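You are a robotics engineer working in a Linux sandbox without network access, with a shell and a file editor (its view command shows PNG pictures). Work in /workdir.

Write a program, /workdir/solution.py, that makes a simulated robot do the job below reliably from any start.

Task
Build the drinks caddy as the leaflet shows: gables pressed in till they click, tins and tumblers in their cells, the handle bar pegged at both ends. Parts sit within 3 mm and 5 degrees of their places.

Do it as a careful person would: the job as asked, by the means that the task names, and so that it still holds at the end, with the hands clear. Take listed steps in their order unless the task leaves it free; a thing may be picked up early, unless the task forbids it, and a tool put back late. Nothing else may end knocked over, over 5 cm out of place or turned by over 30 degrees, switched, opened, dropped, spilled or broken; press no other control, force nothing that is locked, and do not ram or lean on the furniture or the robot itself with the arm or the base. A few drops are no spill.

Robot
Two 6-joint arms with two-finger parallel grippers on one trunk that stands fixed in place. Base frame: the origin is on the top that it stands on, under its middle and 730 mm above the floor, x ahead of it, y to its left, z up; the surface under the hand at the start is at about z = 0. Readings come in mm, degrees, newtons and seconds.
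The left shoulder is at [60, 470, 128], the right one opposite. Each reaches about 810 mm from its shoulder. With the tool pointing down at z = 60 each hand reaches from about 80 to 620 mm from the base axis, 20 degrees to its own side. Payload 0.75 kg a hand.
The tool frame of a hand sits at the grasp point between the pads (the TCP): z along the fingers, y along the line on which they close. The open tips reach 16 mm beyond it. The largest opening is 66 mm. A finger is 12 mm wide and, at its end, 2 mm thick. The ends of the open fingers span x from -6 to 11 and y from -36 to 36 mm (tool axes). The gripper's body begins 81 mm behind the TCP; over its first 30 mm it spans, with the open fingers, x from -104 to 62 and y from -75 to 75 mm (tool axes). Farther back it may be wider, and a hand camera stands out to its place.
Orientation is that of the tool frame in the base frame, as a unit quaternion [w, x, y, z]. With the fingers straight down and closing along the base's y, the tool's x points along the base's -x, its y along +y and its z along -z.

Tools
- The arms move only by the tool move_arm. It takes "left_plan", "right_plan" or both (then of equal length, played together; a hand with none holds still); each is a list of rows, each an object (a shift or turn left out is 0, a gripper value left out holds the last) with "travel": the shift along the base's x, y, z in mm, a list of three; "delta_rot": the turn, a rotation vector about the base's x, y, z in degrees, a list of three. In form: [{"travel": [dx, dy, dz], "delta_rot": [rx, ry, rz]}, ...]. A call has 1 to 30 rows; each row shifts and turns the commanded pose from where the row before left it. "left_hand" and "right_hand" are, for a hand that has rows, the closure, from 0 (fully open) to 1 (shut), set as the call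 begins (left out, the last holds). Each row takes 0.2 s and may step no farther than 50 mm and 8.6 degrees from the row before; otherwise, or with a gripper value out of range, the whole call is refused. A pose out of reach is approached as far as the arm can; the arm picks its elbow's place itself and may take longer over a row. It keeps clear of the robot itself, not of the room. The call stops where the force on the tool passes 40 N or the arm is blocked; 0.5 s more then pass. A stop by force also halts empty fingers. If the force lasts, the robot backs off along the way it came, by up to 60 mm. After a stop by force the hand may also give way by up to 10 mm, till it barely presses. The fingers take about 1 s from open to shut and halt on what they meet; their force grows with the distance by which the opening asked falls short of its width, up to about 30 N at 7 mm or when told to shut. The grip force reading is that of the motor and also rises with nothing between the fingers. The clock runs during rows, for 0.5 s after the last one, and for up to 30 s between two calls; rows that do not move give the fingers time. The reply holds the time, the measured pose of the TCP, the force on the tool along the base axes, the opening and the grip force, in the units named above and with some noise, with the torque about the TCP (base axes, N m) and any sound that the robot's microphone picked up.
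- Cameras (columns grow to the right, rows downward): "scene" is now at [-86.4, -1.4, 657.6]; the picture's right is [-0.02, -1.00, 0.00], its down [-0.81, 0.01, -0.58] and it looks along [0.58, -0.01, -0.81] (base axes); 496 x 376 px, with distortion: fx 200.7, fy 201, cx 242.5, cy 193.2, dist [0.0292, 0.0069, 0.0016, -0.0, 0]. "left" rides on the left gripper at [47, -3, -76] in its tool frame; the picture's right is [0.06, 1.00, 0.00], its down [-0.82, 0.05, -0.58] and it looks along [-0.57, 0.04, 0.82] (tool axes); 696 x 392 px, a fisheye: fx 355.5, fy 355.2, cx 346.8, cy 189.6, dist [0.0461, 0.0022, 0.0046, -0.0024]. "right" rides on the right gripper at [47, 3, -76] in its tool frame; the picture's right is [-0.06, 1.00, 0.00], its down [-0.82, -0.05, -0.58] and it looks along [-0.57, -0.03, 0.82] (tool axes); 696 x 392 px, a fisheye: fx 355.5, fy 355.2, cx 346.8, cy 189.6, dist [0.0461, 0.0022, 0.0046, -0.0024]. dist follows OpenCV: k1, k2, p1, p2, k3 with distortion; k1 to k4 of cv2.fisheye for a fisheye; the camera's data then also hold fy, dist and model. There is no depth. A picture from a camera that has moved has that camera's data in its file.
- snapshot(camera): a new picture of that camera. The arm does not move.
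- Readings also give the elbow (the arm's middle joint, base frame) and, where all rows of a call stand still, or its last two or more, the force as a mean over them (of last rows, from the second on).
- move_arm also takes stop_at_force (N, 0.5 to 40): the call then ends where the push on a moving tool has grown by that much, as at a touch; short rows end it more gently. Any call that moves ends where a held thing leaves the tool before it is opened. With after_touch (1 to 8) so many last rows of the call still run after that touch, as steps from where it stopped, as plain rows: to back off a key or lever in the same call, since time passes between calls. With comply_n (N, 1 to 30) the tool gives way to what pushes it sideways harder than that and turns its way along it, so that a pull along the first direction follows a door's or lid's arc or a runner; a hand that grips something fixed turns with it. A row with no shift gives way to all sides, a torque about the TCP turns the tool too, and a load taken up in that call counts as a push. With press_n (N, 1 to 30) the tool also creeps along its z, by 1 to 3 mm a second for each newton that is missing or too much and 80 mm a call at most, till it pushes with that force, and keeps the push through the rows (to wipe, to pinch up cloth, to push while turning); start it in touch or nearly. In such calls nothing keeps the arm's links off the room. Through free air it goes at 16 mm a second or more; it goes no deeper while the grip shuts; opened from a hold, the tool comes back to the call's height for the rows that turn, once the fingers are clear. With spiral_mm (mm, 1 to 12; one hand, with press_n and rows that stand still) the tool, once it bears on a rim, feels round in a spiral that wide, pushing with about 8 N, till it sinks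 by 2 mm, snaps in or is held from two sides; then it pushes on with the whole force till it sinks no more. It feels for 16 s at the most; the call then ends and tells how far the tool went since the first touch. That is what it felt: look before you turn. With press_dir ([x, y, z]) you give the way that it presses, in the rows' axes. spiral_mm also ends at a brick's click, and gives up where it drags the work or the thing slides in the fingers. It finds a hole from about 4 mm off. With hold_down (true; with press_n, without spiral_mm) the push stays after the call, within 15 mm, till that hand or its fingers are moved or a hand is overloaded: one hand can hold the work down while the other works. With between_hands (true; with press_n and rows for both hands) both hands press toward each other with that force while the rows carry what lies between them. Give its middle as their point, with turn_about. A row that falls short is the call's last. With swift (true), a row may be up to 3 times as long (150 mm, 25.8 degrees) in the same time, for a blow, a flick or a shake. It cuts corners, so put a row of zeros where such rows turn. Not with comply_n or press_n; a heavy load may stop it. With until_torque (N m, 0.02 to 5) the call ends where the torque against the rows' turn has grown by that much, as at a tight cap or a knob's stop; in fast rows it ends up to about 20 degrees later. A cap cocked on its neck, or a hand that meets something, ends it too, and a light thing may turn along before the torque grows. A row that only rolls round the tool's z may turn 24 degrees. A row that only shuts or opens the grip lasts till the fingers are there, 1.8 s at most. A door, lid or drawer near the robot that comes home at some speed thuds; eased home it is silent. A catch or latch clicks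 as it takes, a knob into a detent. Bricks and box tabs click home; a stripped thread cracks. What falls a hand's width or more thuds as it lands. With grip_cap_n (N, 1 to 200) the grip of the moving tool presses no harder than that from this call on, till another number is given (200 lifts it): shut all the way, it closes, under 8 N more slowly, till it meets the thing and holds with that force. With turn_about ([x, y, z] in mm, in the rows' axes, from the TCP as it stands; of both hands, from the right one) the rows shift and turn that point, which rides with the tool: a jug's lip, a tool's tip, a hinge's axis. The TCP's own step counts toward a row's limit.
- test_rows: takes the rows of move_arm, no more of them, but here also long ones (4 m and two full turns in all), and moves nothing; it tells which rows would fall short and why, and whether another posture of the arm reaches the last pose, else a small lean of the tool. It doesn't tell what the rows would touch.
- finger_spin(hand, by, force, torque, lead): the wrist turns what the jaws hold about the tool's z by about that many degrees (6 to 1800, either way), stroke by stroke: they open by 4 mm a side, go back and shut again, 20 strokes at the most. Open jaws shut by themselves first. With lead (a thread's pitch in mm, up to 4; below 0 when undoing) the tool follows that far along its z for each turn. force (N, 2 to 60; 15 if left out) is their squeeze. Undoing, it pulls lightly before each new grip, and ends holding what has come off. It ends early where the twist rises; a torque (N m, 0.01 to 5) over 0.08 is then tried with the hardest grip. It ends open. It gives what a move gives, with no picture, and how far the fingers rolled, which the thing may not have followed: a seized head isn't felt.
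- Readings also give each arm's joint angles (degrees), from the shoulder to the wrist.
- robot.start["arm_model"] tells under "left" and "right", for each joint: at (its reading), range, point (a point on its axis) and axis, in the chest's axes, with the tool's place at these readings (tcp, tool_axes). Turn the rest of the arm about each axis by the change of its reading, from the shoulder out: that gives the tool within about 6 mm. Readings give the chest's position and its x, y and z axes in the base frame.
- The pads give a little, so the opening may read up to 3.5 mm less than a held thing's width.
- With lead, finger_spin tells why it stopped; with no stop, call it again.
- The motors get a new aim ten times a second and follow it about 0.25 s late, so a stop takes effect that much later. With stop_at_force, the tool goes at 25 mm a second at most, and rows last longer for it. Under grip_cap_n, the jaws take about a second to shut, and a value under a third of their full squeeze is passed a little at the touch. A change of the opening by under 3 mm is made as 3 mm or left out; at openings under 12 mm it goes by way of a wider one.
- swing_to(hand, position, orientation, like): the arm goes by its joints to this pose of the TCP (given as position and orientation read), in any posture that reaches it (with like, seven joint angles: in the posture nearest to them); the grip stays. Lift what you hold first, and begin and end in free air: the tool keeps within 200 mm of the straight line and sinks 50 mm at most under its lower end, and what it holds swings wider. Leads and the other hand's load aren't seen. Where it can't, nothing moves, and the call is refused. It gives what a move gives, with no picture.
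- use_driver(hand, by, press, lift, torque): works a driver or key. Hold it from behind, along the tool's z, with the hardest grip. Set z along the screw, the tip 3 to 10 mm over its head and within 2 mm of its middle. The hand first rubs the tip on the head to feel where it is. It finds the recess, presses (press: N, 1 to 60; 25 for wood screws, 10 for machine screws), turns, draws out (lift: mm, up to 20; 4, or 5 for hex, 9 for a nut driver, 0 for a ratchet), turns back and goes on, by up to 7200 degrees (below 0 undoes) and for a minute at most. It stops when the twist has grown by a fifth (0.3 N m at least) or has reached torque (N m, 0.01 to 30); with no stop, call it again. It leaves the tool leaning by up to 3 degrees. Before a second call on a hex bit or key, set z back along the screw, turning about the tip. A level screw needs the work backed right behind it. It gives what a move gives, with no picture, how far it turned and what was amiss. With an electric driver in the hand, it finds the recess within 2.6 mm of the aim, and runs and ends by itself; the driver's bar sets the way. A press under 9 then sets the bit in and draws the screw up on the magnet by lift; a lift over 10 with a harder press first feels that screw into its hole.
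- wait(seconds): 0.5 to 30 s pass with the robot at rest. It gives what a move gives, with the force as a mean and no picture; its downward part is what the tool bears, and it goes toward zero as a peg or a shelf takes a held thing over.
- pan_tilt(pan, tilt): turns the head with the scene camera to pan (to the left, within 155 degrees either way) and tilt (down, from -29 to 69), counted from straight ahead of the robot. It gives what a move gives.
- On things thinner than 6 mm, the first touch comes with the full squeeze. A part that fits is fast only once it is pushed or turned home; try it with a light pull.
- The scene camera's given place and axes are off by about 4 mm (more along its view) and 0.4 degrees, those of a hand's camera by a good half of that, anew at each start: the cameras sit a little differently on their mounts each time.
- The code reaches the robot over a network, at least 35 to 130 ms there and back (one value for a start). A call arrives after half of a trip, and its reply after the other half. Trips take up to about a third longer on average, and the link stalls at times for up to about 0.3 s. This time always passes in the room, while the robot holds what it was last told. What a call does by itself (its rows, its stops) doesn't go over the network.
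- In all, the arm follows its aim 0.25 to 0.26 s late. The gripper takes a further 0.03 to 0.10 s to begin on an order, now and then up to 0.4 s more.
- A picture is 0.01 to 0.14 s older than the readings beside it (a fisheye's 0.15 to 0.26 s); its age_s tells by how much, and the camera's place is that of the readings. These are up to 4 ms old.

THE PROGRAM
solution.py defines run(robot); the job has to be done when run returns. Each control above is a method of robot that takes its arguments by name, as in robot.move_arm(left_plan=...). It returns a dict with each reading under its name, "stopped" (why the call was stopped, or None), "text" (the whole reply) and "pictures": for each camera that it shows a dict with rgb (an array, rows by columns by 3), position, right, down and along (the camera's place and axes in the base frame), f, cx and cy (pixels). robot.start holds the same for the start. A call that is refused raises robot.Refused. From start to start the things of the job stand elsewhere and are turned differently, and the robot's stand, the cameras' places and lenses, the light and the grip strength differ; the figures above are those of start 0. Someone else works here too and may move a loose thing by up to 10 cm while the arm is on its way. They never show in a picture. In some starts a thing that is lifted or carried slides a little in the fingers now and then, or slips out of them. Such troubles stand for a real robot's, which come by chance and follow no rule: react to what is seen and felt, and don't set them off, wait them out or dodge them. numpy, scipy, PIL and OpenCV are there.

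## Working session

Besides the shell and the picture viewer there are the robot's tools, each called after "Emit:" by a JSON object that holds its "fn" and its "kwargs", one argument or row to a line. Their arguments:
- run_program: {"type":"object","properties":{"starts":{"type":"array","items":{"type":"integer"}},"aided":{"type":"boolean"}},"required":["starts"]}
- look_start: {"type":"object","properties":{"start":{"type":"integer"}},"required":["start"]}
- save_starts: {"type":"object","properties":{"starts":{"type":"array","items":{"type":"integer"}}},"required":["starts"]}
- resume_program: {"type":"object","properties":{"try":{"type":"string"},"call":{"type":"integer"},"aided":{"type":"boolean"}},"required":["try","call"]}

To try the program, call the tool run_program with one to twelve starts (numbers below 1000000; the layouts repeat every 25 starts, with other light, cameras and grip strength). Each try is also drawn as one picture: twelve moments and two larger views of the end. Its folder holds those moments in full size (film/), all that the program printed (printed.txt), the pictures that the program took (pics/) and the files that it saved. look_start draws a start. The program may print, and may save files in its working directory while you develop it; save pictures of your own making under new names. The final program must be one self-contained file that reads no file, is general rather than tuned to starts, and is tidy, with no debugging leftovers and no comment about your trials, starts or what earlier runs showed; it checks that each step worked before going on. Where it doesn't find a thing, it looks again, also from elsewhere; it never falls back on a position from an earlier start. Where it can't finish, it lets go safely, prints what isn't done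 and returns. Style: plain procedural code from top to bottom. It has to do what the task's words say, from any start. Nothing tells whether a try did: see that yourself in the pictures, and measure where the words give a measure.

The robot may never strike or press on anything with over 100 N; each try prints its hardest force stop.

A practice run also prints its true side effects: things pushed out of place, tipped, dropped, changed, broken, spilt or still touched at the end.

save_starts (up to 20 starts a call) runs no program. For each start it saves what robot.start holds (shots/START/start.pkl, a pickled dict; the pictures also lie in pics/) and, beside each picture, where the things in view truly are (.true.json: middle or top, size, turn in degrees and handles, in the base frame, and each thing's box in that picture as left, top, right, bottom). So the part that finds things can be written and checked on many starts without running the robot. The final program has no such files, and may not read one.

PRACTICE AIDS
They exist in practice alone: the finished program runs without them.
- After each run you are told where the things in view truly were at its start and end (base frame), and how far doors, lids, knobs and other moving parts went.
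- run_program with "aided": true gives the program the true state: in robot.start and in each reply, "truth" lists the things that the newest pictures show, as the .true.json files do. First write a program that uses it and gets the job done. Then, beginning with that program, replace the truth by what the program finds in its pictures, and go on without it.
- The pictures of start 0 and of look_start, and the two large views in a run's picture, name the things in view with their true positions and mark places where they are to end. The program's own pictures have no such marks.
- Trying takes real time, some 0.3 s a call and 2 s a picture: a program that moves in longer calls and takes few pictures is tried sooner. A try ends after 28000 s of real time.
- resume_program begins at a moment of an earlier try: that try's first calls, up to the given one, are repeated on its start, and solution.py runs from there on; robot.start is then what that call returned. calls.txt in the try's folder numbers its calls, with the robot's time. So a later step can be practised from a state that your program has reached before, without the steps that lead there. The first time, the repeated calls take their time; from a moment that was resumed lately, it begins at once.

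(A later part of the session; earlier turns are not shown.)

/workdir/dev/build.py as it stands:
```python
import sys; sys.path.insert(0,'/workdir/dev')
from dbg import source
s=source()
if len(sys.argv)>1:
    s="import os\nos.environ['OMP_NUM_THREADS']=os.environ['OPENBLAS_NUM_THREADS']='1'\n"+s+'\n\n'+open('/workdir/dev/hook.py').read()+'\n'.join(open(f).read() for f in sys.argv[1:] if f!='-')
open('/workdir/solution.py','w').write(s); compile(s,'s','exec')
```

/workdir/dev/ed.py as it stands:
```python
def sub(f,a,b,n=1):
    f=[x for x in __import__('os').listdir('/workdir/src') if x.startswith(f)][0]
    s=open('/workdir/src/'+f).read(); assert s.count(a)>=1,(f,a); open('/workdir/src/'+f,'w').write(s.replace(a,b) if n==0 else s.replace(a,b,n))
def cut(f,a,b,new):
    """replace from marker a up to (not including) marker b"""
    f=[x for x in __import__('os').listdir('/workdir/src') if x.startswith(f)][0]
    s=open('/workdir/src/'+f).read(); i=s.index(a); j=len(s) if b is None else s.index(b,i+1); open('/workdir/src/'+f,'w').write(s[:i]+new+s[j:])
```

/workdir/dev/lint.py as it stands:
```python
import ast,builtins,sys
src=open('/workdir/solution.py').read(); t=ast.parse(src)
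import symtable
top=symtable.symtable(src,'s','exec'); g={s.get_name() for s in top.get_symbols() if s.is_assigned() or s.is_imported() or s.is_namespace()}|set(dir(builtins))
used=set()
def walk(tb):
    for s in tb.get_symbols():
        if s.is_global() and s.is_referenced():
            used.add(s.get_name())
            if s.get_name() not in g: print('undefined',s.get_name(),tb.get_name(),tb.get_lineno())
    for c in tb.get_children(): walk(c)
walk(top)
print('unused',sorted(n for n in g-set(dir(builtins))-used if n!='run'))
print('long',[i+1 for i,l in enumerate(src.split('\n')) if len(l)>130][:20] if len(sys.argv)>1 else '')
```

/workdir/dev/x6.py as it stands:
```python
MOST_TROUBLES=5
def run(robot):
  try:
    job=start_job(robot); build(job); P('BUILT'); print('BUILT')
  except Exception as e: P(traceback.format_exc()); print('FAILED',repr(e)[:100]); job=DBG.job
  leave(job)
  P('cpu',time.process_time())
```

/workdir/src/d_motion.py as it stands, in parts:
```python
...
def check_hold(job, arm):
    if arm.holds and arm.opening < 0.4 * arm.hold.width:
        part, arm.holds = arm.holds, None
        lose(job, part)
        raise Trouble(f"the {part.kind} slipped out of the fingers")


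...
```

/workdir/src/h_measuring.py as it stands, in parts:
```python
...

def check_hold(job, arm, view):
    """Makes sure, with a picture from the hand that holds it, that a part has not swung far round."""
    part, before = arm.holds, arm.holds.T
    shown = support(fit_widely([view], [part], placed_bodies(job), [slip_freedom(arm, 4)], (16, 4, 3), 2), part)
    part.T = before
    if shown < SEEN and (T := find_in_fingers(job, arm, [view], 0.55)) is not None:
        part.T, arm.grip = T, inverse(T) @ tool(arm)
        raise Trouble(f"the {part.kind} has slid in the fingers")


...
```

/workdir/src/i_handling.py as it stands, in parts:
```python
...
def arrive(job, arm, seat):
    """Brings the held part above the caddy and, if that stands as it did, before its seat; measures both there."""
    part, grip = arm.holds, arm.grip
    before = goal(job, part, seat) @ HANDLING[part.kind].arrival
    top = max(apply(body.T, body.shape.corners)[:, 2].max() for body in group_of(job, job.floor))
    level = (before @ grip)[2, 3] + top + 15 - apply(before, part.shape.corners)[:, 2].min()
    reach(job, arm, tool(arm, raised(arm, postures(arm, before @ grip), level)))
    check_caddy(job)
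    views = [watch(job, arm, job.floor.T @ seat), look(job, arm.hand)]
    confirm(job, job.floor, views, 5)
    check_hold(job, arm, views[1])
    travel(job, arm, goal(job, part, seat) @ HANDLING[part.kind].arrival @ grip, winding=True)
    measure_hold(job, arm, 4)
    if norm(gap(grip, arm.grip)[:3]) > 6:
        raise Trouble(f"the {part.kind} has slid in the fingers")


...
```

Emit:
{"fn": "run_program", "kwargs": {
  "starts": [128,130,138,140,136,125,134,135,137,139,143,144]
}}

```text
start 128: the program crashed; ended at 9 s after 2 calls; force stops 0; side effects: none; picture: runs/044_start128/film.png
truly, at the start (base frame, mm): caddy floor middle [261.0, 191.0, 6.0], turned -124.0 degrees; divider middle [307.0, 467.0, 41.0], turned -67.0 degrees; side rail middle [155.0, -90.0, 35.0], turned -79.0 degrees; handle peg middle [395.0, -49.0, 26.0], turned 154.0 degrees; divider middle [324.0, 426.0, 41.0], turned -67.0 degrees; side rail middle [199.0, -82.0, 35.0], turned -79.0 degrees; handle peg middle [310.0, -116.0, 40.0], turned -130.0 degrees; middle rail middle [243.0, -73.0, 35.0], turned -79.0 degrees; handle bar middle [457.0, 204.0, 8.0], turned 102.0 degrees; orange powder tin middle [476.0, 465.0, 44.0], turned 164.0 degrees; steel tumbler middle [487.0, 22.0, 42.0], turned 85.0 degrees; lemon powder tin middle [487.0, 377.0, 44.0], turned -165.0 degrees; steel tumbler middle [413.0, -175.0, 42.0], turned 83.0 degrees; berry powder tin middle [472.0, 618.0, 44.0], turned 138.0 degrees; steel tumbler middle [619.0, -127.0, 42.0], turned -111.0 degrees; gable middle [272.0, 550.0, 89.0], turned -67.0 degrees
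truly, at the end (base frame, mm): caddy floor middle [261.0, 191.0, 6.0], turned -124.0 degrees; divider middle [307.0, 467.0, 41.0], turned -67.0 degrees; side rail middle [155.0, -90.0, 35.0], turned -79.0 degrees; handle peg middle [395.0, -49.0, 26.0], turned 154.0 degrees; divider middle [324.0, 426.0, 41.0], turned -67.0 degrees; side rail middle [199.0, -82.0, 35.0], turned -79.0 degrees; handle peg middle [310.0, -116.0, 40.0], turned -130.0 degrees; middle rail middle [243.0, -73.0, 35.0], turned -79.0 degrees; handle bar middle [457.0, 204.0, 8.0], turned 102.0 degrees; orange powder tin middle [476.0, 465.0, 44.0], turned 164.0 degrees; steel tumbler middle [487.0, 22.0, 42.0], turned 85.0 degrees; lemon powder tin middle [487.0, 377.0, 44.0], turned -165.0 degrees; steel tumbler middle [413.0, -175.0, 42.0], turned 83.0 degrees; berry powder tin middle [472.0, 618.0, 44.0], turned 138.0 degrees; steel tumbler middle [619.0, -127.0, 42.0], turned -111.0 degrees; gable middle [272.0, 550.0, 89.0], turned -67.0 degrees
FAILED TypeError("check_hold() missing 1 required positional argument: 'view'")
Traceback (most recent call last):
  File "solution.py", line 2901, in run
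    leave(job)
    ~~~~~^^^^^
  File "solution.py", line 2742, in leave
    park(job, arm)
    ~~~~^^^^^^^^^^
  File "solution.py", line 1099, in park
    travel(job, arm, home, winding=True)
    ~~~~~~^^^^^^^^^^^^^^^^^^^^^^^^^^^^^^
  File "solution.py", line 1089, in travel
    if follow(job, arm, route(job, arm, goal, winding), 2, **options)["stopped"]:
       ~~~~~~^^^^^^^^^^^^^^^^^^^^^^^^^^^^^^^^^^^^^^^^^^^^^^^^^^^^^^^^
  File "solution.py", line 897, in follow
    reading = send(job, arm, commands, still, **options)
  File "solution.py", line 834, in send
    check_hold(job, arm)
    ~~~~~~~~~~^^^^^^^^^^
TypeError: check_hold() missing 1 required positional argument: 'view'

start 130: the program crashed; ended at 10 s after 2 calls; force stops 0; side effects: none; picture: runs/044_start130/film.png
truly, at the start (base frame, mm): caddy floor middle [263.0, 2.0, 6.0], turned 1.0 degrees; divider middle [165.0, 247.0, 41.0], turned -66.0 degrees; side rail middle [210.0, -261.0, 35.0], turned -97.0 degrees; handle peg middle [352.0, -249.0, 40.0], turned 83.0 degrees; divider middle [184.0, 206.0, 41.0], turned -66.0 degrees; side rail middle [254.0, -267.0, 35.0], turned -97.0 degrees; handle peg middle [305.0, -403.0, 26.0], turned 176.0 degrees; middle rail middle [299.0, -272.0, 35.0], turned -97.0 degrees; handle bar middle [418.0, -42.0, 8.0], turned -95.0 degrees; orange powder tin middle [330.0, 212.0, 44.0], turned -76.0 degrees; steel tumbler middle [491.0, -187.0, 42.0], turned 90.0 degrees; lemon powder tin middle [407.0, 221.0, 44.0], turned -96.0 degrees; steel tumbler middle [496.0, -278.0, 42.0], turned -127.0 degrees; berry powder tin middle [407.0, 324.0, 44.0], turned -31.0 degrees; steel tumbler middle [461.0, -449.0, 42.0], turned -74.0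 degrees; gable middle [128.0, 329.0, 89.0], turned -66.0 degrees
truly, at the end (base frame, mm): caddy floor middle [263.0, 2.0, 6.0], turned 1.0 degrees; divider middle [165.0, 247.0, 41.0], turned -66.0 degrees; side rail middle [210.0, -261.0, 35.0], turned -97.0 degrees; handle peg middle [352.0, -249.0, 40.0], turned 83.0 degrees; divider middle [184.0, 206.0, 41.0], turned -66.0 degrees; side rail middle [254.0, -267.0, 35.0], turned -97.0 degrees; handle peg middle [305.0, -403.0, 26.0], turned 176.0 degrees; middle rail middle [299.0, -272.0, 35.0], turned -97.0 degrees; handle bar middle [418.0, -42.0, 8.0], turned -95.0 degrees; orange powder tin middle [330.0, 212.0, 44.0], turned -76.0 degrees; steel tumbler middle [491.0, -187.0, 42.0], turned 90.0 degrees; lemon powder tin middle [407.0, 221.0, 44.0], turned -96.0 degrees; steel tumbler middle [496.0, -278.0, 42.0], turned -127.0 degrees; berry powder tin middle [407.0, 324.0, 44.0], turned -31.0 degrees; steel tumbler middle [461.0, -449.0, 42.0], turned -74.0 degrees; gable middle [128.0, 329.0, 89.0], turned -66.0 degrees
FAILED TypeError("check_hold() missing 1 required positional argument: 'view'")
Traceback (most recent call last):
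  File "solution.py", line 2901, in run
    leave(job)
    ~~~~~^^^^^
  File "solution.py", line 2742, in leave
    park(job, arm)
    ~~~~^^^^^^^^^^
  File "solution.py", line 1099, in park
    travel(job, arm, home, winding=True)
    ~~~~~~^^^^^^^^^^^^^^^^^^^^^^^^^^^^^^
  File "solution.py", line 1089, in travel
    if follow(job, arm, route(job, arm, goal, winding), 2, **options)["stopped"]:
       ~~~~~~^^^^^^^^^^^^^^^^^^^^^^^^^^^^^^^^^^^^^^^^^^^^^^^^^^^^^^^^
  File "solution.py", line 897, in follow
    reading = send(job, arm, commands, still, **options)
  File "solution.py", line 834, in send
    check_hold(job, arm)
    ~~~~~~~~~~^^^^^^^^^^
TypeError: check_hold() missing 1 required positional argument: 'view'

start 138: the program crashed; ended at 8 s after 2 calls; force stops 0; side effects: none; picture: runs/044_start138/film.png
truly, at the start (base frame, mm): caddy floor middle [235.0, 75.0, 6.0], turned -107.0 degrees; divider middle [283.0, 332.0, 41.0], turned -106.0 degrees; side rail middle [128.0, -218.0, 35.0], turned -77.0 degrees; handle peg middle [269.0, -128.0, 18.0], turned -136.0 degrees; divider middle [271.0, 289.0, 41.0], turned -106.0 degrees; side rail middle [171.0, -208.0, 35.0], turned -77.0 degrees; handle peg middle [236.0, -170.0, 18.0], turned -169.0 degrees; middle rail middle [215.0, -197.0, 35.0], turned -77.0 degrees; handle bar middle [434.0, 72.0, 8.0], turned 97.0 degrees; orange powder tin middle [462.0, 380.0, 44.0], turned 166.0 degrees; steel tumbler middle [408.0, -149.0, 42.0], turned 46.0 degrees; lemon powder tin middle [466.0, 263.0, 44.0], turned 171.0 degrees; steel tumbler middle [506.0, -206.0, 42.0], turned -42.0 degrees; berry powder tin middle [404.0, 593.0, 44.0], turned -24.0 degrees; steel tumbler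 middle [362.0, -328.0, 42.0], turned 125.0 degrees; gable middle [309.0, 418.0, 89.0], turned -106.0 degrees
truly, at the end (base frame, mm): caddy floor middle [235.0, 75.0, 6.0], turned -107.0 degrees; divider middle [283.0, 332.0, 41.0], turned -106.0 degrees; side rail middle [128.0, -218.0, 35.0], turned -77.0 degrees; handle peg middle [269.0, -128.0, 18.0], turned -136.0 degrees; divider middle [271.0, 289.0, 41.0], turned -106.0 degrees; side rail middle [171.0, -208.0, 35.0], turned -77.0 degrees; handle peg middle [236.0, -170.0, 18.0], turned -169.0 degrees; middle rail middle [215.0, -197.0, 35.0], turned -77.0 degrees; handle bar middle [434.0, 72.0, 8.0], turned 97.0 degrees; orange powder tin middle [462.0, 380.0, 44.0], turned 166.0 degrees; steel tumbler middle [408.0, -149.0, 42.0], turned 46.0 degrees; lemon powder tin middle [466.0, 263.0, 44.0], turned 171.0 degrees; steel tumbler middle [506.0, -206.0, 42.0], turned -42.0 degrees; berry powder tin middle [404.0, 593.0, 44.0], turned -24.0 degrees; steel tumbler middle [362.0, -328.0, 42.0], turned 125.0 degrees; gable middle [309.0, 418.0, 89.0], turned -106.0 degrees
FAILED TypeError("check_hold() missing 1 required positional argument: 'view'")
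Traceback (most recent call last):
  File "solution.py", line 2901, in run
    leave(job)
    ~~~~~^^^^^
  File "solution.py", line 2742, in leave
    park(job, arm)
    ~~~~^^^^^^^^^^
  File "solution.py", line 1099, in park
    travel(job, arm, home, winding=True)
    ~~~~~~^^^^^^^^^^^^^^^^^^^^^^^^^^^^^^
  File "solution.py", line 1089, in travel
    if follow(job, arm, route(job, arm, goal, winding), 2, **options)["stopped"]:
       ~~~~~~^^^^^^^^^^^^^^^^^^^^^^^^^^^^^^^^^^^^^^^^^^^^^^^^^^^^^^^^
  File "solution.py", line 897, in follow
    reading = send(job, arm, commands, still, **options)
  File "solution.py", line 834, in send
    check_hold(job, arm)
    ~~~~~~~~~~^^^^^^^^^^
TypeError: check_hold() missing 1 required positional argument: 'view'

start 140: the program crashed; ended at 8 s after 2 calls; force stops 0; side effects: none; picture: runs/044_start140/film.png
truly, at the start (base frame, mm): caddy floor middle [224.0, 24.0, 6.0], turned -4.0 degrees; divider middle [253.0, 247.0, 41.0], turned -110.0 degrees; side rail middle [152.0, -266.0, 35.0], turned -74.0 degrees; handle peg middle [278.0, -199.0, 40.0], turned 106.0 degrees; divider middle [237.0, 205.0, 41.0], turned -110.0 degrees; side rail middle [195.0, -254.0, 35.0], turned -74.0 degrees; handle peg middle [295.0, -257.0, 40.0], turned 106.0 degrees; middle rail middle [238.0, -242.0, 35.0], turned -74.0 degrees; handle bar middle [485.0, 25.0, 8.0], turned -86.0 degrees; orange powder tin middle [496.0, 292.0, 44.0], turned 3.0 degrees; steel tumbler middle [408.0, -73.0, 42.0], turned -168.0 degrees; lemon powder tin middle [404.0, 159.0, 44.0], turned 118.0 degrees; steel tumbler middle [434.0, -210.0, 42.0], turned -94.0 degrees; berry powder tin middle [453.0, 408.0, 44.0], turned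 -135.0 degrees; steel tumbler middle [566.0, -328.0, 42.0], turned -70.0 degrees; gable middle [284.0, 332.0, 89.0], turned -110.0 degrees
truly, at the end (base frame, mm): caddy floor middle [224.0, 24.0, 6.0], turned -4.0 degrees; divider middle [253.0, 247.0, 41.0], turned -110.0 degrees; side rail middle [152.0, -266.0, 35.0], turned -74.0 degrees; handle peg middle [278.0, -199.0, 40.0], turned 106.0 degrees; divider middle [237.0, 205.0, 41.0], turned -110.0 degrees; side rail middle [195.0, -254.0, 35.0], turned -74.0 degrees; handle peg middle [295.0, -257.0, 40.0], turned 106.0 degrees; middle rail middle [238.0, -242.0, 35.0], turned -74.0 degrees; handle bar middle [485.0, 25.0, 8.0], turned -86.0 degrees; orange powder tin middle [496.0, 292.0, 44.0], turned 3.0 degrees; steel tumbler middle [408.0, -73.0, 42.0], turned -168.0 degrees; lemon powder tin middle [404.0, 159.0, 44.0], turned 118.0 degrees; steel tumbler middle [434.0, -210.0, 42.0], turned -94.0 degrees; berry powder tin middle [453.0, 408.0, 44.0], turned -135.0 degrees; steel tumbler middle [566.0, -328.0, 42.0], turned -70.0 degrees; gable middle [284.0, 332.0, 89.0], turned -110.0 degrees
FAILED TypeError("check_hold() missing 1 required positional argument: 'view'")
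Traceback (most recent call last):
  File "solution.py", line 2901, in run
    leave(job)
    ~~~~~^^^^^
  File "solution.py", line 2742, in leave
    park(job, arm)
    ~~~~^^^^^^^^^^
  File "solution.py", line 1099, in park
    travel(job, arm, home, winding=True)
    ~~~~~~^^^^^^^^^^^^^^^^^^^^^^^^^^^^^^
  File "solution.py", line 1089, in travel
    if follow(job, arm, route(job, arm, goal, winding), 2, **options)["stopped"]:
       ~~~~~~^^^^^^^^^^^^^^^^^^^^^^^^^^^^^^^^^^^^^^^^^^^^^^^^^^^^^^^^
  File "solution.py", line 897, in follow
    reading = send(job, arm, commands, still, **options)
  File "solution.py", line 834, in send
    check_hold(job, arm)
    ~~~~~~~~~~^^^^^^^^^^
TypeError: check_hold() missing 1 required positional argument: 'view'

start 136: the program crashed; ended at 8 s after 2 calls; force stops 0; side effects: none; picture: runs/044_start136/film.png
truly, at the start (base frame, mm): caddy floor middle [178.0, -13.0, 6.0], turned -103.0 degrees; divider middle [203.0, 224.0, 41.0], turned -115.0 degrees; side rail middle [212.0, -336.0, 35.0], turned -55.0 degrees; handle peg middle [310.0, -232.0, 40.0], turned 125.0 degrees; divider middle [184.0, 184.0, 41.0], turned -115.0 degrees; side rail middle [249.0, -310.0, 35.0], turned -55.0 degrees; handle peg middle [311.0, -284.0, 33.0], turned 66.0 degrees; middle rail middle [285.0, -286.0, 35.0], turned -55.0 degrees; handle bar middle [410.0, 18.0, 8.0], turned -139.0 degrees; orange powder tin middle [369.0, 304.0, 44.0], turned -38.0 degrees; steel tumbler middle [450.0, -184.0, 42.0], turned -74.0 degrees; lemon powder tin middle [355.0, 196.0, 44.0], turned 105.0 degrees; steel tumbler middle [566.0, -283.0, 42.0], turned -161.0 degrees; berry powder tin middle [392.0, 437.0, 44.0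], turned -14.0 degrees; steel tumbler middle [522.0, -391.0, 42.0], turned -20.0 degrees; gable middle [242.0, 306.0, 89.0], turned -115.0 degrees
truly, at the end (base frame, mm): caddy floor middle [178.0, -13.0, 6.0], turned -103.0 degrees; divider middle [203.0, 224.0, 41.0], turned -115.0 degrees; side rail middle [212.0, -336.0, 35.0], turned -55.0 degrees; handle peg middle [310.0, -232.0, 40.0], turned 125.0 degrees; divider middle [184.0, 184.0, 41.0], turned -115.0 degrees; side rail middle [249.0, -310.0, 35.0], turned -55.0 degrees; handle peg middle [311.0, -284.0, 33.0], turned 66.0 degrees; middle rail middle [285.0, -286.0, 35.0], turned -55.0 degrees; handle bar middle [410.0, 18.0, 8.0], turned -139.0 degrees; orange powder tin middle [369.0, 304.0, 44.0], turned -38.0 degrees; steel tumbler middle [450.0, -184.0, 42.0], turned -74.0 degrees; lemon powder tin middle [355.0, 196.0, 44.0], turned 105.0 degrees; steel tumbler middle [566.0, -283.0, 42.0], turned -161.0 degrees; berry powder tin middle [392.0, 437.0, 44.0], turned -14.0 degrees; steel tumbler middle [522.0, -391.0, 42.0], turned -20.0 degrees; gable middle [242.0, 306.0, 89.0], turned -115.0 degrees
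FAILED TypeError("check_hold() missing 1 required positional argument: 'view'")
Traceback (most recent call last):
  File "solution.py", line 2901, in run
    leave(job)
    ~~~~~^^^^^
  File "solution.py", line 2742, in leave
    park(job, arm)
    ~~~~^^^^^^^^^^
  File "solution.py", line 1099, in park
    travel(job, arm, home, winding=True)
    ~~~~~~^^^^^^^^^^^^^^^^^^^^^^^^^^^^^^
  File "solution.py", line 1089, in travel
    if follow(job, arm, route(job, arm, goal, winding), 2, **options)["stopped"]:
       ~~~~~~^^^^^^^^^^^^^^^^^^^^^^^^^^^^^^^^^^^^^^^^^^^^^^^^^^^^^^^^
  File "solution.py", line 897, in follow
    reading = send(job, arm, commands, still, **options)
  File "solution.py", line 834, in send
    check_hold(job, arm)
    ~~~~~~~~~~^^^^^^^^^^
TypeError: check_hold() missing 1 required positional argument: 'view'

start 125: the program crashed; ended at 8 s after 2 calls; force stops 0; side effects: none; picture: runs/044_start125/film.png
truly, at the start (base frame, mm): caddy floor middle [196.0, 36.0, 6.0], turned 177.0 degrees; divider middle [141.0, 242.0, 41.0], turned -99.0 degrees; side rail middle [155.0, -209.0, 35.0], turned -92.0 degrees; handle peg middle [270.0, -195.0, 18.0], turned -3.0 degrees; divider middle [134.0, 197.0, 41.0], turned -99.0 degrees; side rail middle [200.0, -210.0, 35.0], turned -92.0 degrees; handle peg middle [315.0, -269.0, 26.0], turned -180.0 degrees; middle rail middle [245.0, -211.0, 35.0], turned -92.0 degrees; handle bar middle [425.0, -28.0, 8.0], turned -117.0 degrees; orange powder tin middle [554.0, 280.0, 44.0], turned -34.0 degrees; steel tumbler middle [448.0, -196.0, 42.0], turned -24.0 degrees; lemon powder tin middle [416.0, 171.0, 44.0], turned -154.0 degrees; steel tumbler middle [453.0,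 -287.0, 42.0], turned 87.0 degrees; berry powder tin middle [312.0, 287.0, 44.0], turned -35.0 degrees; steel tumbler middle [358.0, -410.0, 42.0], turned 135.0 degrees; gable middle [156.0, 330.0, 89.0], turned -99.0 degrees
truly, at the end (base frame, mm): caddy floor middle [196.0, 36.0, 6.0], turned 177.0 degrees; divider middle [141.0, 242.0, 41.0], turned -99.0 degrees; side rail middle [155.0, -209.0, 35.0], turned -92.0 degrees; handle peg middle [270.0, -195.0, 18.0], turned -3.0 degrees; divider middle [134.0, 197.0, 41.0], turned -99.0 degrees; side rail middle [200.0, -210.0, 35.0], turned -92.0 degrees; handle peg middle [315.0, -269.0, 26.0], turned -180.0 degrees; middle rail middle [245.0, -211.0, 35.0], turned -92.0 degrees; handle bar middle [425.0, -28.0, 8.0], turned -117.0 degrees; orange powder tin middle [554.0, 280.0, 44.0], turned -34.0 degrees; steel tumbler middle [448.0, -196.0, 42.0], turned -24.0 degrees; lemon powder tin middle [416.0, 171.0, 44.0], turned -154.0 degrees; steel tumbler middle [453.0, -287.0, 42.0], turned 87.0 degrees; berry powder tin middle [312.0, 287.0, 44.0], turned -35.0 degrees; steel tumbler middle [358.0, -410.0, 42.0], turned 135.0 degrees; gable middle [156.0, 330.0, 89.0], turned -99.0 degrees
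FAILED TypeError("check_hold() missing 1 required positional argument: 'view'")
Traceback (most recent call last):
  File "solution.py", line 2901, in run
    leave(job)
    ~~~~~^^^^^
  File "solution.py", line 2742, in leave
    park(job, arm)
    ~~~~^^^^^^^^^^
  File "solution.py", line 1099, in park
    travel(job, arm, home, winding=True)
    ~~~~~~^^^^^^^^^^^^^^^^^^^^^^^^^^^^^^
  File "solution.py", line 1089, in travel
    if follow(job, arm, route(job, arm, goal, winding), 2, **options)["stopped"]:
       ~~~~~~^^^^^^^^^^^^^^^^^^^^^^^^^^^^^^^^^^^^^^^^^^^^^^^^^^^^^^^^
  File "solution.py", line 897, in follow
    reading = send(job, arm, commands, still, **options)
  File "solution.py", line 834, in send
    check_hold(job, arm)
    ~~~~~~~~~~^^^^^^^^^^
TypeError: check_hold() missing 1 required positional argument: 'view'

start 134: the program crashed; ended at 5 s after 2 calls; force stops 0; side effects: none; picture: runs/044_start134/film.png
truly, at the start (base frame, mm): caddy floor middle [218.0, 201.0, 6.0], turned 40.0 degrees; divider middle [255.0, 426.0, 41.0], turned -88.0 degrees; side rail middle [130.0, -86.0, 35.0], turned -88.0 degrees; handle peg middle [253.0, -27.0, 18.0], turned 155.0 degrees; divider middle [257.0, 381.0, 41.0], turned -88.0 degrees; side rail middle [175.0, -84.0, 35.0], turned -88.0 degrees; handle peg middle [323.0, -189.0, 26.0], turned 180.0 degrees; middle rail middle [220.0, -83.0, 35.0], turned -88.0 degrees; handle bar middle [403.0, 199.0, 8.0], turned -95.0 degrees; orange powder tin middle [492.0, 504.0, 44.0], turned 49.0 degrees; steel tumbler middle [484.0, 144.0, 42.0], turned 168.0 degrees; lemon powder tin middle [425.0, 410.0, 44.0], turned -109.0 degrees; steel tumbler middle [430.0, -127.0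, 42.0], turned 178.0 degrees; berry powder tin middle [348.0, 605.0, 44.0], turned 111.0 degrees; steel tumbler middle [474.0, -236.0, 42.0], turned 127.0 degrees; gable middle [251.0, 521.0, 89.0], turned -88.0 degrees
truly, at the end (base frame, mm): caddy floor middle [218.0, 201.0, 6.0], turned 40.0 degrees; divider middle [255.0, 426.0, 41.0], turned -88.0 degrees; side rail middle [130.0, -86.0, 35.0], turned -88.0 degrees; handle peg middle [253.0, -27.0, 18.0], turned 155.0 degrees; divider middle [257.0, 381.0, 41.0], turned -88.0 degrees; side rail middle [175.0, -84.0, 35.0], turned -88.0 degrees; handle peg middle [323.0, -189.0, 26.0], turned 180.0 degrees; middle rail middle [220.0, -83.0, 35.0], turned -88.0 degrees; handle bar middle [403.0, 199.0, 8.0], turned -95.0 degrees; orange powder tin middle [492.0, 504.0, 44.0], turned 49.0 degrees; steel tumbler middle [484.0, 144.0, 42.0], turned 168.0 degrees; lemon powder tin middle [425.0, 410.0, 44.0], turned -109.0 degrees; steel tumbler middle [430.0, -127.0, 42.0], turned 178.0 degrees; berry powder tin middle [348.0, 605.0, 44.0], turned 111.0 degrees; steel tumbler middle [474.0, -236.0, 42.0], turned 127.0 degrees; gable middle [251.0, 521.0, 89.0], turned -88.0 degrees
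FAILED TypeError("check_hold() missing 1 required positional argument: 'view'")
Traceback (most recent call last):
  File "solution.py", line 2901, in run
    leave(job)
    ~~~~~^^^^^
  File "solution.py", line 2742, in leave
    park(job, arm)
    ~~~~^^^^^^^^^^
  File "solution.py", line 1099, in park
    travel(job, arm, home, winding=True)
    ~~~~~~^^^^^^^^^^^^^^^^^^^^^^^^^^^^^^
  File "solution.py", line 1089, in travel
    if follow(job, arm, route(job, arm, goal, winding), 2, **options)["stopped"]:
       ~~~~~~^^^^^^^^^^^^^^^^^^^^^^^^^^^^^^^^^^^^^^^^^^^^^^^^^^^^^^^^
  File "solution.py", line 897, in follow
    reading = send(job, arm, commands, still, **options)
  File "solution.py", line 834, in send
    check_hold(job, arm)
    ~~~~~~~~~~^^^^^^^^^^
TypeError: check_hold() missing 1 required positional argument: 'view'

start 135: the program crashed; ended at 8 s after 2 calls; force stops 0; side effects: none; picture: runs/044_start135/film.png
truly, at the start (base frame, mm): caddy floor middle [261.0, 24.0, 6.0], turned -84.0 degrees; divider middle [185.0, 247.0, 41.0], turned -116.0 degrees; side rail middle [189.0, -277.0, 35.0], turned -92.0 degrees; handle peg middle [351.0, -245.0, 26.0], turned 164.0 degrees; divider middle [166.0, 206.0, 41.0], turned -116.0 degrees; side rail middle [234.0, -278.0, 35.0], turned -92.0 degrees; handle peg middle [328.0, -311.0, 40.0], turned 88.0 degrees; middle rail middle [279.0, -279.0, 35.0], turned -92.0 degrees; handle bar middle [445.0, -13.0, 8.0], turned -66.0 degrees; orange powder tin middle [429.0, 262.0, 44.0], turned 104.0 degrees; steel tumbler middle [413.0, -195.0, 42.0], turned 127.0 degrees; lemon powder tin middle [402.0, 172.0, 44.0], turned 88.0 degrees; steel tumbler middle [415.0, -295.0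, 42.0], turned 135.0 degrees; berry powder tin middle [315.0, 437.0, 44.0], turned -48.0 degrees; steel tumbler middle [476.0, -384.0, 42.0], turned -150.0 degrees; gable middle [224.0, 328.0, 89.0], turned -116.0 degrees
truly, at the end (base frame, mm): caddy floor middle [261.0, 24.0, 6.0], turned -84.0 degrees; divider middle [185.0, 247.0, 41.0], turned -116.0 degrees; side rail middle [189.0, -277.0, 35.0], turned -92.0 degrees; handle peg middle [351.0, -245.0, 26.0], turned 164.0 degrees; divider middle [166.0, 206.0, 41.0], turned -116.0 degrees; side rail middle [234.0, -278.0, 35.0], turned -92.0 degrees; handle peg middle [328.0, -311.0, 40.0], turned 88.0 degrees; middle rail middle [279.0, -279.0, 35.0], turned -92.0 degrees; handle bar middle [445.0, -13.0, 8.0], turned -66.0 degrees; orange powder tin middle [429.0, 262.0, 44.0], turned 104.0 degrees; steel tumbler middle [413.0, -195.0, 42.0], turned 127.0 degrees; lemon powder tin middle [402.0, 172.0, 44.0], turned 88.0 degrees; steel tumbler middle [415.0, -295.0, 42.0], turned 135.0 degrees; berry powder tin middle [315.0, 437.0, 44.0], turned -48.0 degrees; steel tumbler middle [476.0, -384.0, 42.0], turned -150.0 degrees; gable middle [224.0, 328.0, 89.0], turned -116.0 degrees
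FAILED TypeError("check_hold() missing 1 required positional argument: 'view'")
Traceback (most recent call last):
  File "solution.py", line 2901, in run
    leave(job)
    ~~~~~^^^^^
  File "solution.py", line 2742, in leave
    park(job, arm)
    ~~~~^^^^^^^^^^
  File "solution.py", line 1099, in park
    travel(job, arm, home, winding=True)
    ~~~~~~^^^^^^^^^^^^^^^^^^^^^^^^^^^^^^
  File "solution.py", line 1089, in travel
    if follow(job, arm, route(job, arm, goal, winding), 2, **options)["stopped"]:
       ~~~~~~^^^^^^^^^^^^^^^^^^^^^^^^^^^^^^^^^^^^^^^^^^^^^^^^^^^^^^^^
  File "solution.py", line 897, in follow
    reading = send(job, arm, commands, still, **options)
  File "solution.py", line 834, in send
    check_hold(job, arm)
    ~~~~~~~~~~^^^^^^^^^^
TypeError: check_hold() missing 1 required positional argument: 'view'

start 137: the program crashed; ended at 7 s after 2 calls; force stops 0; side effects: none; picture: runs/044_start137/film.png
truly, at the start (base frame, mm): caddy floor middle [317.0, 87.0, 6.0], turned -1.0 degrees; divider middle [268.0, 308.0, 41.0], turned -88.0 degrees; side rail middle [98.0, -161.0, 35.0], turned -92.0 degrees; handle peg middle [240.0, -78.0, 18.0], turned 89.0 degrees; divider middle [269.0, 263.0, 41.0], turned -88.0 degrees; side rail middle [143.0, -162.0, 35.0], turned -92.0 degrees; handle peg middle [393.0, -231.0, 26.0], turned 157.0 degrees; middle rail middle [188.0, -164.0, 35.0], turned -92.0 degrees; handle bar middle [488.0, 68.0, 8.0], turned 94.0 degrees; orange powder tin middle [435.0, 337.0, 44.0], turned 80.0 degrees; steel tumbler middle [344.0, -105.0, 42.0], turned 154.0 degrees; lemon powder tin middle [403.0, 251.0, 44.0], turned 112.0 degrees; steel tumbler middle [501.0, -196.0, 42.0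], turned 132.0 degrees; berry powder tin middle [400.0, 568.0, 44.0], turned 47.0 degrees; steel tumbler middle [583.0, -303.0, 42.0], turned 83.0 degrees; gable middle [265.0, 398.0, 89.0], turned -88.0 degrees
truly, at the end (base frame, mm): caddy floor middle [317.0, 87.0, 6.0], turned -1.0 degrees; divider middle [268.0, 308.0, 41.0], turned -88.0 degrees; side rail middle [98.0, -161.0, 35.0], turned -92.0 degrees; handle peg middle [240.0, -78.0, 18.0], turned 89.0 degrees; divider middle [269.0, 263.0, 41.0], turned -88.0 degrees; side rail middle [143.0, -162.0, 35.0], turned -92.0 degrees; handle peg middle [393.0, -231.0, 26.0], turned 157.0 degrees; middle rail middle [188.0, -164.0, 35.0], turned -92.0 degrees; handle bar middle [488.0, 68.0, 8.0], turned 94.0 degrees; orange powder tin middle [435.0, 337.0, 44.0], turned 80.0 degrees; steel tumbler middle [344.0, -105.0, 42.0], turned 154.0 degrees; lemon powder tin middle [403.0, 251.0, 44.0], turned 112.0 degrees; steel tumbler middle [501.0, -196.0, 42.0], turned 132.0 degrees; berry powder tin middle [400.0, 568.0, 44.0], turned 47.0 degrees; steel tumbler middle [583.0, -303.0, 42.0], turned 83.0 degrees; gable middle [265.0, 398.0, 89.0], turned -88.0 degrees
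FAILED TypeError("check_hold() missing 1 required positional argument: 'view'")
Traceback (most recent call last):
  File "solution.py", line 2901, in run
    leave(job)
    ~~~~~^^^^^
  File "solution.py", line 2742, in leave
    park(job, arm)
    ~~~~^^^^^^^^^^
  File "solution.py", line 1099, in park
    travel(job, arm, home, winding=True)
    ~~~~~~^^^^^^^^^^^^^^^^^^^^^^^^^^^^^^
  File "solution.py", line 1089, in travel
    if follow(job, arm, route(job, arm, goal, winding), 2, **options)["stopped"]:
       ~~~~~~^^^^^^^^^^^^^^^^^^^^^^^^^^^^^^^^^^^^^^^^^^^^^^^^^^^^^^^^
  File "solution.py", line 897, in follow
    reading = send(job, arm, commands, still, **options)
  File "solution.py", line 834, in send
    check_hold(job, arm)
    ~~~~~~~~~~^^^^^^^^^^
TypeError: check_hold() missing 1 required positional argument: 'view'

start 139: the program crashed; ended at 6 s after 2 calls; force stops 0; side effects: none; picture: runs/044_start139/film.png
truly, at the start (base frame, mm): caddy floor middle [239.0, 158.0, 6.0], turned -177.0 degrees; divider middle [261.0, 334.0, 41.0], turned -94.0 degrees; side rail middle [119.0, -190.0, 35.0], turned -85.0 degrees; handle peg middle [231.0, -117.0, 18.0], turned 180.0 degrees; divider middle [258.0, 289.0, 41.0], turned -94.0 degrees; side rail middle [164.0, -186.0, 35.0], turned -85.0 degrees; handle peg middle [245.0, -223.0, 40.0], turned -1.0 degrees; middle rail middle [209.0, -182.0, 35.0], turned -85.0 degrees; handle bar middle [404.0, 68.0, 8.0], turned -96.0 degrees; orange powder tin middle [528.0, 418.0, 44.0], turned 108.0 degrees; steel tumbler middle [355.0, -107.0, 42.0], turned -176.0 degrees; lemon powder tin middle [409.0, 308.0, 44.0], turned 55.0 degrees; steel tumbler middle [483.0, -109.0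, 42.0], turned -164.0 degrees; berry powder tin middle [408.0, 418.0, 44.0], turned 141.0 degrees; steel tumbler middle [536.0, -326.0, 42.0], turned -49.0 degrees; gable middle [268.0, 423.0, 89.0], turned -94.0 degrees
truly, at the end (base frame, mm): caddy floor middle [239.0, 158.0, 6.0], turned -177.0 degrees; divider middle [261.0, 334.0, 41.0], turned -94.0 degrees; side rail middle [119.0, -190.0, 35.0], turned -85.0 degrees; handle peg middle [231.0, -117.0, 18.0], turned 180.0 degrees; divider middle [258.0, 289.0, 41.0], turned -94.0 degrees; side rail middle [164.0, -186.0, 35.0], turned -85.0 degrees; handle peg middle [245.0, -223.0, 40.0], turned -1.0 degrees; middle rail middle [209.0, -182.0, 35.0], turned -85.0 degrees; handle bar middle [404.0, 68.0, 8.0], turned -96.0 degrees; orange powder tin middle [528.0, 418.0, 44.0], turned 108.0 degrees; steel tumbler middle [355.0, -107.0, 42.0], turned -176.0 degrees; lemon powder tin middle [409.0, 308.0, 44.0], turned 55.0 degrees; steel tumbler middle [483.0, -109.0, 42.0], turned -164.0 degrees; berry powder tin middle [408.0, 418.0, 44.0], turned 141.0 degrees; steel tumbler middle [536.0, -326.0, 42.0], turned -49.0 degrees; gable middle [268.0, 423.0, 89.0], turned -94.0 degrees
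FAILED TypeError("check_hold() missing 1 required positional argument: 'view'")
Traceback (most recent call last):
  File "solution.py", line 2901, in run
    leave(job)
    ~~~~~^^^^^
  File "solution.py", line 2742, in leave
    park(job, arm)
    ~~~~^^^^^^^^^^
  File "solution.py", line 1099, in park
    travel(job, arm, home, winding=True)
    ~~~~~~^^^^^^^^^^^^^^^^^^^^^^^^^^^^^^
  File "solution.py", line 1089, in travel
    if follow(job, arm, route(job, arm, goal, winding), 2, **options)["stopped"]:
       ~~~~~~^^^^^^^^^^^^^^^^^^^^^^^^^^^^^^^^^^^^^^^^^^^^^^^^^^^^^^^^
  File "solution.py", line 897, in follow
    reading = send(job, arm, commands, still, **options)
  File "solution.py", line 834, in send
    check_hold(job, arm)
    ~~~~~~~~~~^^^^^^^^^^
TypeError: check_hold() missing 1 required positional argument: 'view'

start 143: the program crashed; ended at 8 s after 2 calls; force stops 0; side effects: none; picture: runs/044_start143/film.png
truly, at the start (base frame, mm): caddy floor middle [285.0, -4.0, 6.0], turned -105.0 degrees; divider middle [161.0, 245.0, 41.0], turned -82.0 degrees; side rail middle [212.0, -321.0, 35.0], turned -79.0 degrees; handle peg middle [361.0, -225.0, 26.0], turned -160.0 degrees; divider middle [168.0, 201.0, 41.0], turned -82.0 degrees; side rail middle [256.0, -312.0, 35.0], turned -79.0 degrees; handle peg middle [410.0, -381.0, 26.0], turned 9.0 degrees; middle rail middle [300.0, -304.0, 35.0], turned -79.0 degrees; handle bar middle [466.0, -4.0, 8.0], turned 71.0 degrees; orange powder tin middle [468.0, 270.0, 44.0], turned -121.0 degrees; steel tumbler middle [438.0, -212.0, 42.0], turned -10.0 degrees; lemon powder tin middle [382.0, 218.0, 44.0], turned -91.0 degrees; steel tumbler middle [573.0, -303.0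, 42.0], turned -16.0 degrees; berry powder tin middle [318.0, 341.0, 44.0], turned 46.0 degrees; steel tumbler middle [595.0, -401.0, 42.0], turned -132.0 degrees; gable middle [148.0, 334.0, 89.0], turned -82.0 degrees
truly, at the end (base frame, mm): caddy floor middle [285.0, -4.0, 6.0], turned -105.0 degrees; divider middle [161.0, 245.0, 41.0], turned -82.0 degrees; side rail middle [212.0, -321.0, 35.0], turned -79.0 degrees; handle peg middle [361.0, -225.0, 26.0], turned -160.0 degrees; divider middle [168.0, 201.0, 41.0], turned -82.0 degrees; side rail middle [256.0, -312.0, 35.0], turned -79.0 degrees; handle peg middle [410.0, -381.0, 26.0], turned 9.0 degrees; middle rail middle [300.0, -304.0, 35.0], turned -79.0 degrees; handle bar middle [466.0, -4.0, 8.0], turned 71.0 degrees; orange powder tin middle [468.0, 270.0, 44.0], turned -121.0 degrees; steel tumbler middle [438.0, -212.0, 42.0], turned -10.0 degrees; lemon powder tin middle [382.0, 218.0, 44.0], turned -91.0 degrees; steel tumbler middle [573.0, -303.0, 42.0], turned -16.0 degrees; berry powder tin middle [318.0, 341.0, 44.0], turned 46.0 degrees; steel tumbler middle [595.0, -401.0, 42.0], turned -132.0 degrees; gable middle [148.0, 334.0, 89.0], turned -82.0 degrees
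FAILED TypeError("check_hold() missing 1 required positional argument: 'view'")
Traceback (most recent call last):
  File "solution.py", line 2901, in run
    leave(job)
    ~~~~~^^^^^
  File "solution.py", line 2742, in leave
    park(job, arm)
    ~~~~^^^^^^^^^^
  File "solution.py", line 1099, in park
    travel(job, arm, home, winding=True)
    ~~~~~~^^^^^^^^^^^^^^^^^^^^^^^^^^^^^^
  File "solution.py", line 1089, in travel
    if follow(job, arm, route(job, arm, goal, winding), 2, **options)["stopped"]:
       ~~~~~~^^^^^^^^^^^^^^^^^^^^^^^^^^^^^^^^^^^^^^^^^^^^^^^^^^^^^^^^
  File "solution.py", line 897, in follow
    reading = send(job, arm, commands, still, **options)
  File "solution.py", line 834, in send
    check_hold(job, arm)
    ~~~~~~~~~~^^^^^^^^^^
TypeError: check_hold() missing 1 required positional argument: 'view'

start 144: the program crashed; ended at 8 s after 2 calls; force stops 0; side effects: none; picture: runs/044_start144/film.png
truly, at the start (base frame, mm): caddy floor middle [223.0, 91.0, 6.0], turned -117.0 degrees; divider middle [247.0, 356.0, 41.0], turned -113.0 degrees; side rail middle [160.0, -257.0, 35.0], turned -64.0 degrees; handle peg middle [375.0, -21.0, 26.0], turned 157.0 degrees; divider middle [229.0, 315.0, 41.0], turned -113.0 degrees; side rail middle [201.0, -238.0, 35.0], turned -64.0 degrees; handle peg middle [299.0, -223.0, 40.0], turned 116.0 degrees; middle rail middle [241.0, -218.0, 35.0], turned -64.0 degrees; handle bar middle [429.0, 72.0, 8.0], turned -99.0 degrees; orange powder tin middle [481.0, 380.0, 44.0], turned 4.0 degrees; steel tumbler middle [451.0, -98.0, 42.0], turned 88.0 degrees; lemon powder tin middle [458.0, 282.0, 44.0], turned -149.0 degrees; steel tumbler middle [431.0, -201.0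, 42.0], turned 98.0 degrees; berry powder tin middle [432.0, 469.0, 44.0], turned -78.0 degrees; steel tumbler middle [513.0, -249.0, 42.0], turned -105.0 degrees; gable middle [282.0, 439.0, 89.0], turned -113.0 degrees
truly, at the end (base frame, mm): caddy floor middle [223.0, 91.0, 6.0], turned -117.0 degrees; divider middle [247.0, 356.0, 41.0], turned -113.0 degrees; side rail middle [160.0, -257.0, 35.0], turned -64.0 degrees; handle peg middle [375.0, -21.0, 26.0], turned 157.0 degrees; divider middle [229.0, 315.0, 41.0], turned -113.0 degrees; side rail middle [201.0, -238.0, 35.0], turned -64.0 degrees; handle peg middle [299.0, -223.0, 40.0], turned 116.0 degrees; middle rail middle [241.0, -218.0, 35.0], turned -64.0 degrees; handle bar middle [429.0, 72.0, 8.0], turned -99.0 degrees; orange powder tin middle [481.0, 380.0, 44.0], turned 4.0 degrees; steel tumbler middle [451.0, -98.0, 42.0], turned 88.0 degrees; lemon powder tin middle [458.0, 282.0, 44.0], turned -149.0 degrees; steel tumbler middle [431.0, -201.0, 42.0], turned 98.0 degrees; berry powder tin middle [432.0, 469.0, 44.0], turned -78.0 degrees; steel tumbler middle [513.0, -249.0, 42.0], turned -105.0 degrees; gable middle [282.0, 439.0, 89.0], turned -113.0 degrees
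FAILED TypeError("check_hold() missing 1 required positional argument: 'view'")
Traceback (most recent call last):
  File "solution.py", line 2901, in run
    leave(job)
    ~~~~~^^^^^
  File "solution.py", line 2742, in leave
    park(job, arm)
    ~~~~^^^^^^^^^^
  File "solution.py", line 1099, in park
    travel(job, arm, home, winding=True)
    ~~~~~~^^^^^^^^^^^^^^^^^^^^^^^^^^^^^^
  File "solution.py", line 1089, in travel
    if follow(job, arm, route(job, arm, goal, winding), 2, **options)["stopped"]:
       ~~~~~~^^^^^^^^^^^^^^^^^^^^^^^^^^^^^^^^^^^^^^^^^^^^^^^^^^^^^^^^
  File "solution.py", line 897, in follow
    reading = send(job, arm, commands, still, **options)
  File "solution.py", line 834, in send
    check_hold(job, arm)
    ~~~~~~~~~~^^^^^^^^^^
TypeError: check_hold() missing 1 required positional argument: 'view'
```

```bash
cd /workdir && rm -rf runs/044_* && python - <<'EOF'
import sys; sys.path.insert(0,'/workdir/dev')
from ed import *
sub('h_','def check_hold(job, arm, view)','def check_swing(job, arm, view)')
sub('i_','check_hold(job, arm, views[1])','check_swing(job, arm, views[1])')
EOF
cat >> dev/lint.py <<'EOF'
import ast as _a, collections as _c, sys as _s
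_s.path.insert(0,'/workdir/dev'); from dbg import source as _src
_t=_a.parse(_src()); _d=[n for n in _t.body if isinstance(n,_a.FunctionDef)]
_n=[n.name for n in _d]+[x.id for n in _t.body if isinstance(n,_a.Assign) for t in n.targets for x in _a.walk(t) if isinstance(x,_a.Name)]
print('dups',[k for k,v in _c.Counter(_n).items() if v>1])
_f={n.name:n.args for n in _d}
for fn in _d:
    loc={x.id for x in _a.walk(fn) if isinstance(x,_a.Name) and isinstance(x.ctx,_a.Store)}|{x.arg for x in _a.walk(fn) if isinstance(x,_a.arg)}|{x.name for x in _a.walk(fn) if isinstance(x,_a.FunctionDef) and x is not fn}
    for c in _a.walk(fn):
        if isinstance(c,_a.Call) and isinstance(c.func,_a.Name) and c.func.id in _f:
            if c.func.id in loc:
                if not any(isinstance(x,_a.FunctionDef) and x.name==c.func.id for x in _a.walk(fn)): print('shadowed',fn.name,c.func.id)
                continue
            A=_f[c.func.id]
            if any(isinstance(x,_a.Starred) for x in c.args): continue
            k=len(c.args)+sum(w.arg in [x.arg for x in A.args] for w in c.keywords)
            if k<len(A.args)-len(A.defaults) or (k>len(A.args) and not A.vararg): print('args',fn.name,c.func.id)
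EOF
python dev/lint.py; python dev/build.py dev/x6.py; sed -n 55,110p src/d_motion.py
```

```text
unused ['FINGER', 'FINGERTIP', 'RIM_SECTION', 'angle']
long 
dups []
def take_reading(job, reading):
    for arm in job.arms.values():
        arm.q = read_joints(arm.hand, reading)
        arm.opening = reading[arm.hand + "_grip_width"]
        arm.force = np.array(reading[arm.hand + "_force"])
        carry(arm)
    job.clicked |= "snap" in str(reading.get("heard"))
    return reading


def weight_shares(q):
    """How each joint's sag and friction compare with those at a middling reach."""
    lever = (0.55 * math.sin(math.radians(q[1] + 11)) + 0.45 * math.sin(math.radians(q[1] + q[2]))) / 0.75
    return np.array([1, lever, 1, 1, 1, 1]), np.array([1, 0.4 + 0.6 * abs(lever), 1, 1, 1, 1])


def command_for(arm, q, side):
    """The command under which the joints come to rest at q, when they get there from that side."""
    hanging, rubbing = weight_shares(q)
    return moved(forward(arm.hand, q + side * rubbing * arm.lag[6:12] - hanging * arm.lag[:6]), -arm.lag[12:])


def learn_lag(arm, sliding, distance):
    """Updates the lag model from the joints that were sliding when the arm came to rest."""
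    aimed = solve_joints(arm.hand, moved(arm.command, arm.lag[12:]))
    if spare_of(aimed) < -5:
        return
    hanging, rubbing = weight_shares(arm.q)
    to_joints = np.linalg.inv(jacobian(arm.hand, arm.q))
    arm.lag_cov[12:, 12:] += np.diag((0.35 + min(distance, 300) / 90) * SCATTER) ** 2
    H = np.hstack([np.diag(hanging), -np.diag(rubbing * arm.side), to_joints])
    miss = wrap(arm.q - aimed) - H[:, :12] @ arm.lag[:12]
    noise = to_joints * SCATTER ** 2 @ to_joints.T + np.diag(np.where(sliding, 0.03, FRICTION) ** 2)
    gain = arm.lag_cov @ H.T @ np.linalg.inv(H @ arm.lag_cov @ H.T + noise)
    arm.lag = arm.lag + gain @ miss
    arm.lag[6:12] = arm.lag[6:12].clip(0.4 * FRICTION, 2 * FRICTION)
    arm.lag_cov = arm.lag_cov - gain @ H @ arm.lag_cov


def send(job, arm, commands, still=0, **options):
    """Plays a list of commanded poses; returns the last reading."""
    rows, last = [], arm.command
    for command in commands:
        step = gap(last, command)
        count = int(max(norm(step[:3]) / 49, norm(step[3:]) / 8.5)) + 1
        rows += [step / count] * count
        last = command
    rows += [np.zeros(6)] * still
    for batch in np.array_split(rows, math.ceil(len(rows) / 30)):
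        plan = [{"travel": row[:3].tolist(), "delta_rot": row[3:].tolist()} for row in batch]
        reading = take_reading(job, job.robot.move_arm(**{arm.hand + "_plan": plan}, **options))
        for row in batch:
            arm.command = moved(arm.command, row)
        reading["stopped"] = reading["stopped"] or reading.get("cut short")
        if reading["stopped"]:
            lose_command(arm)
```

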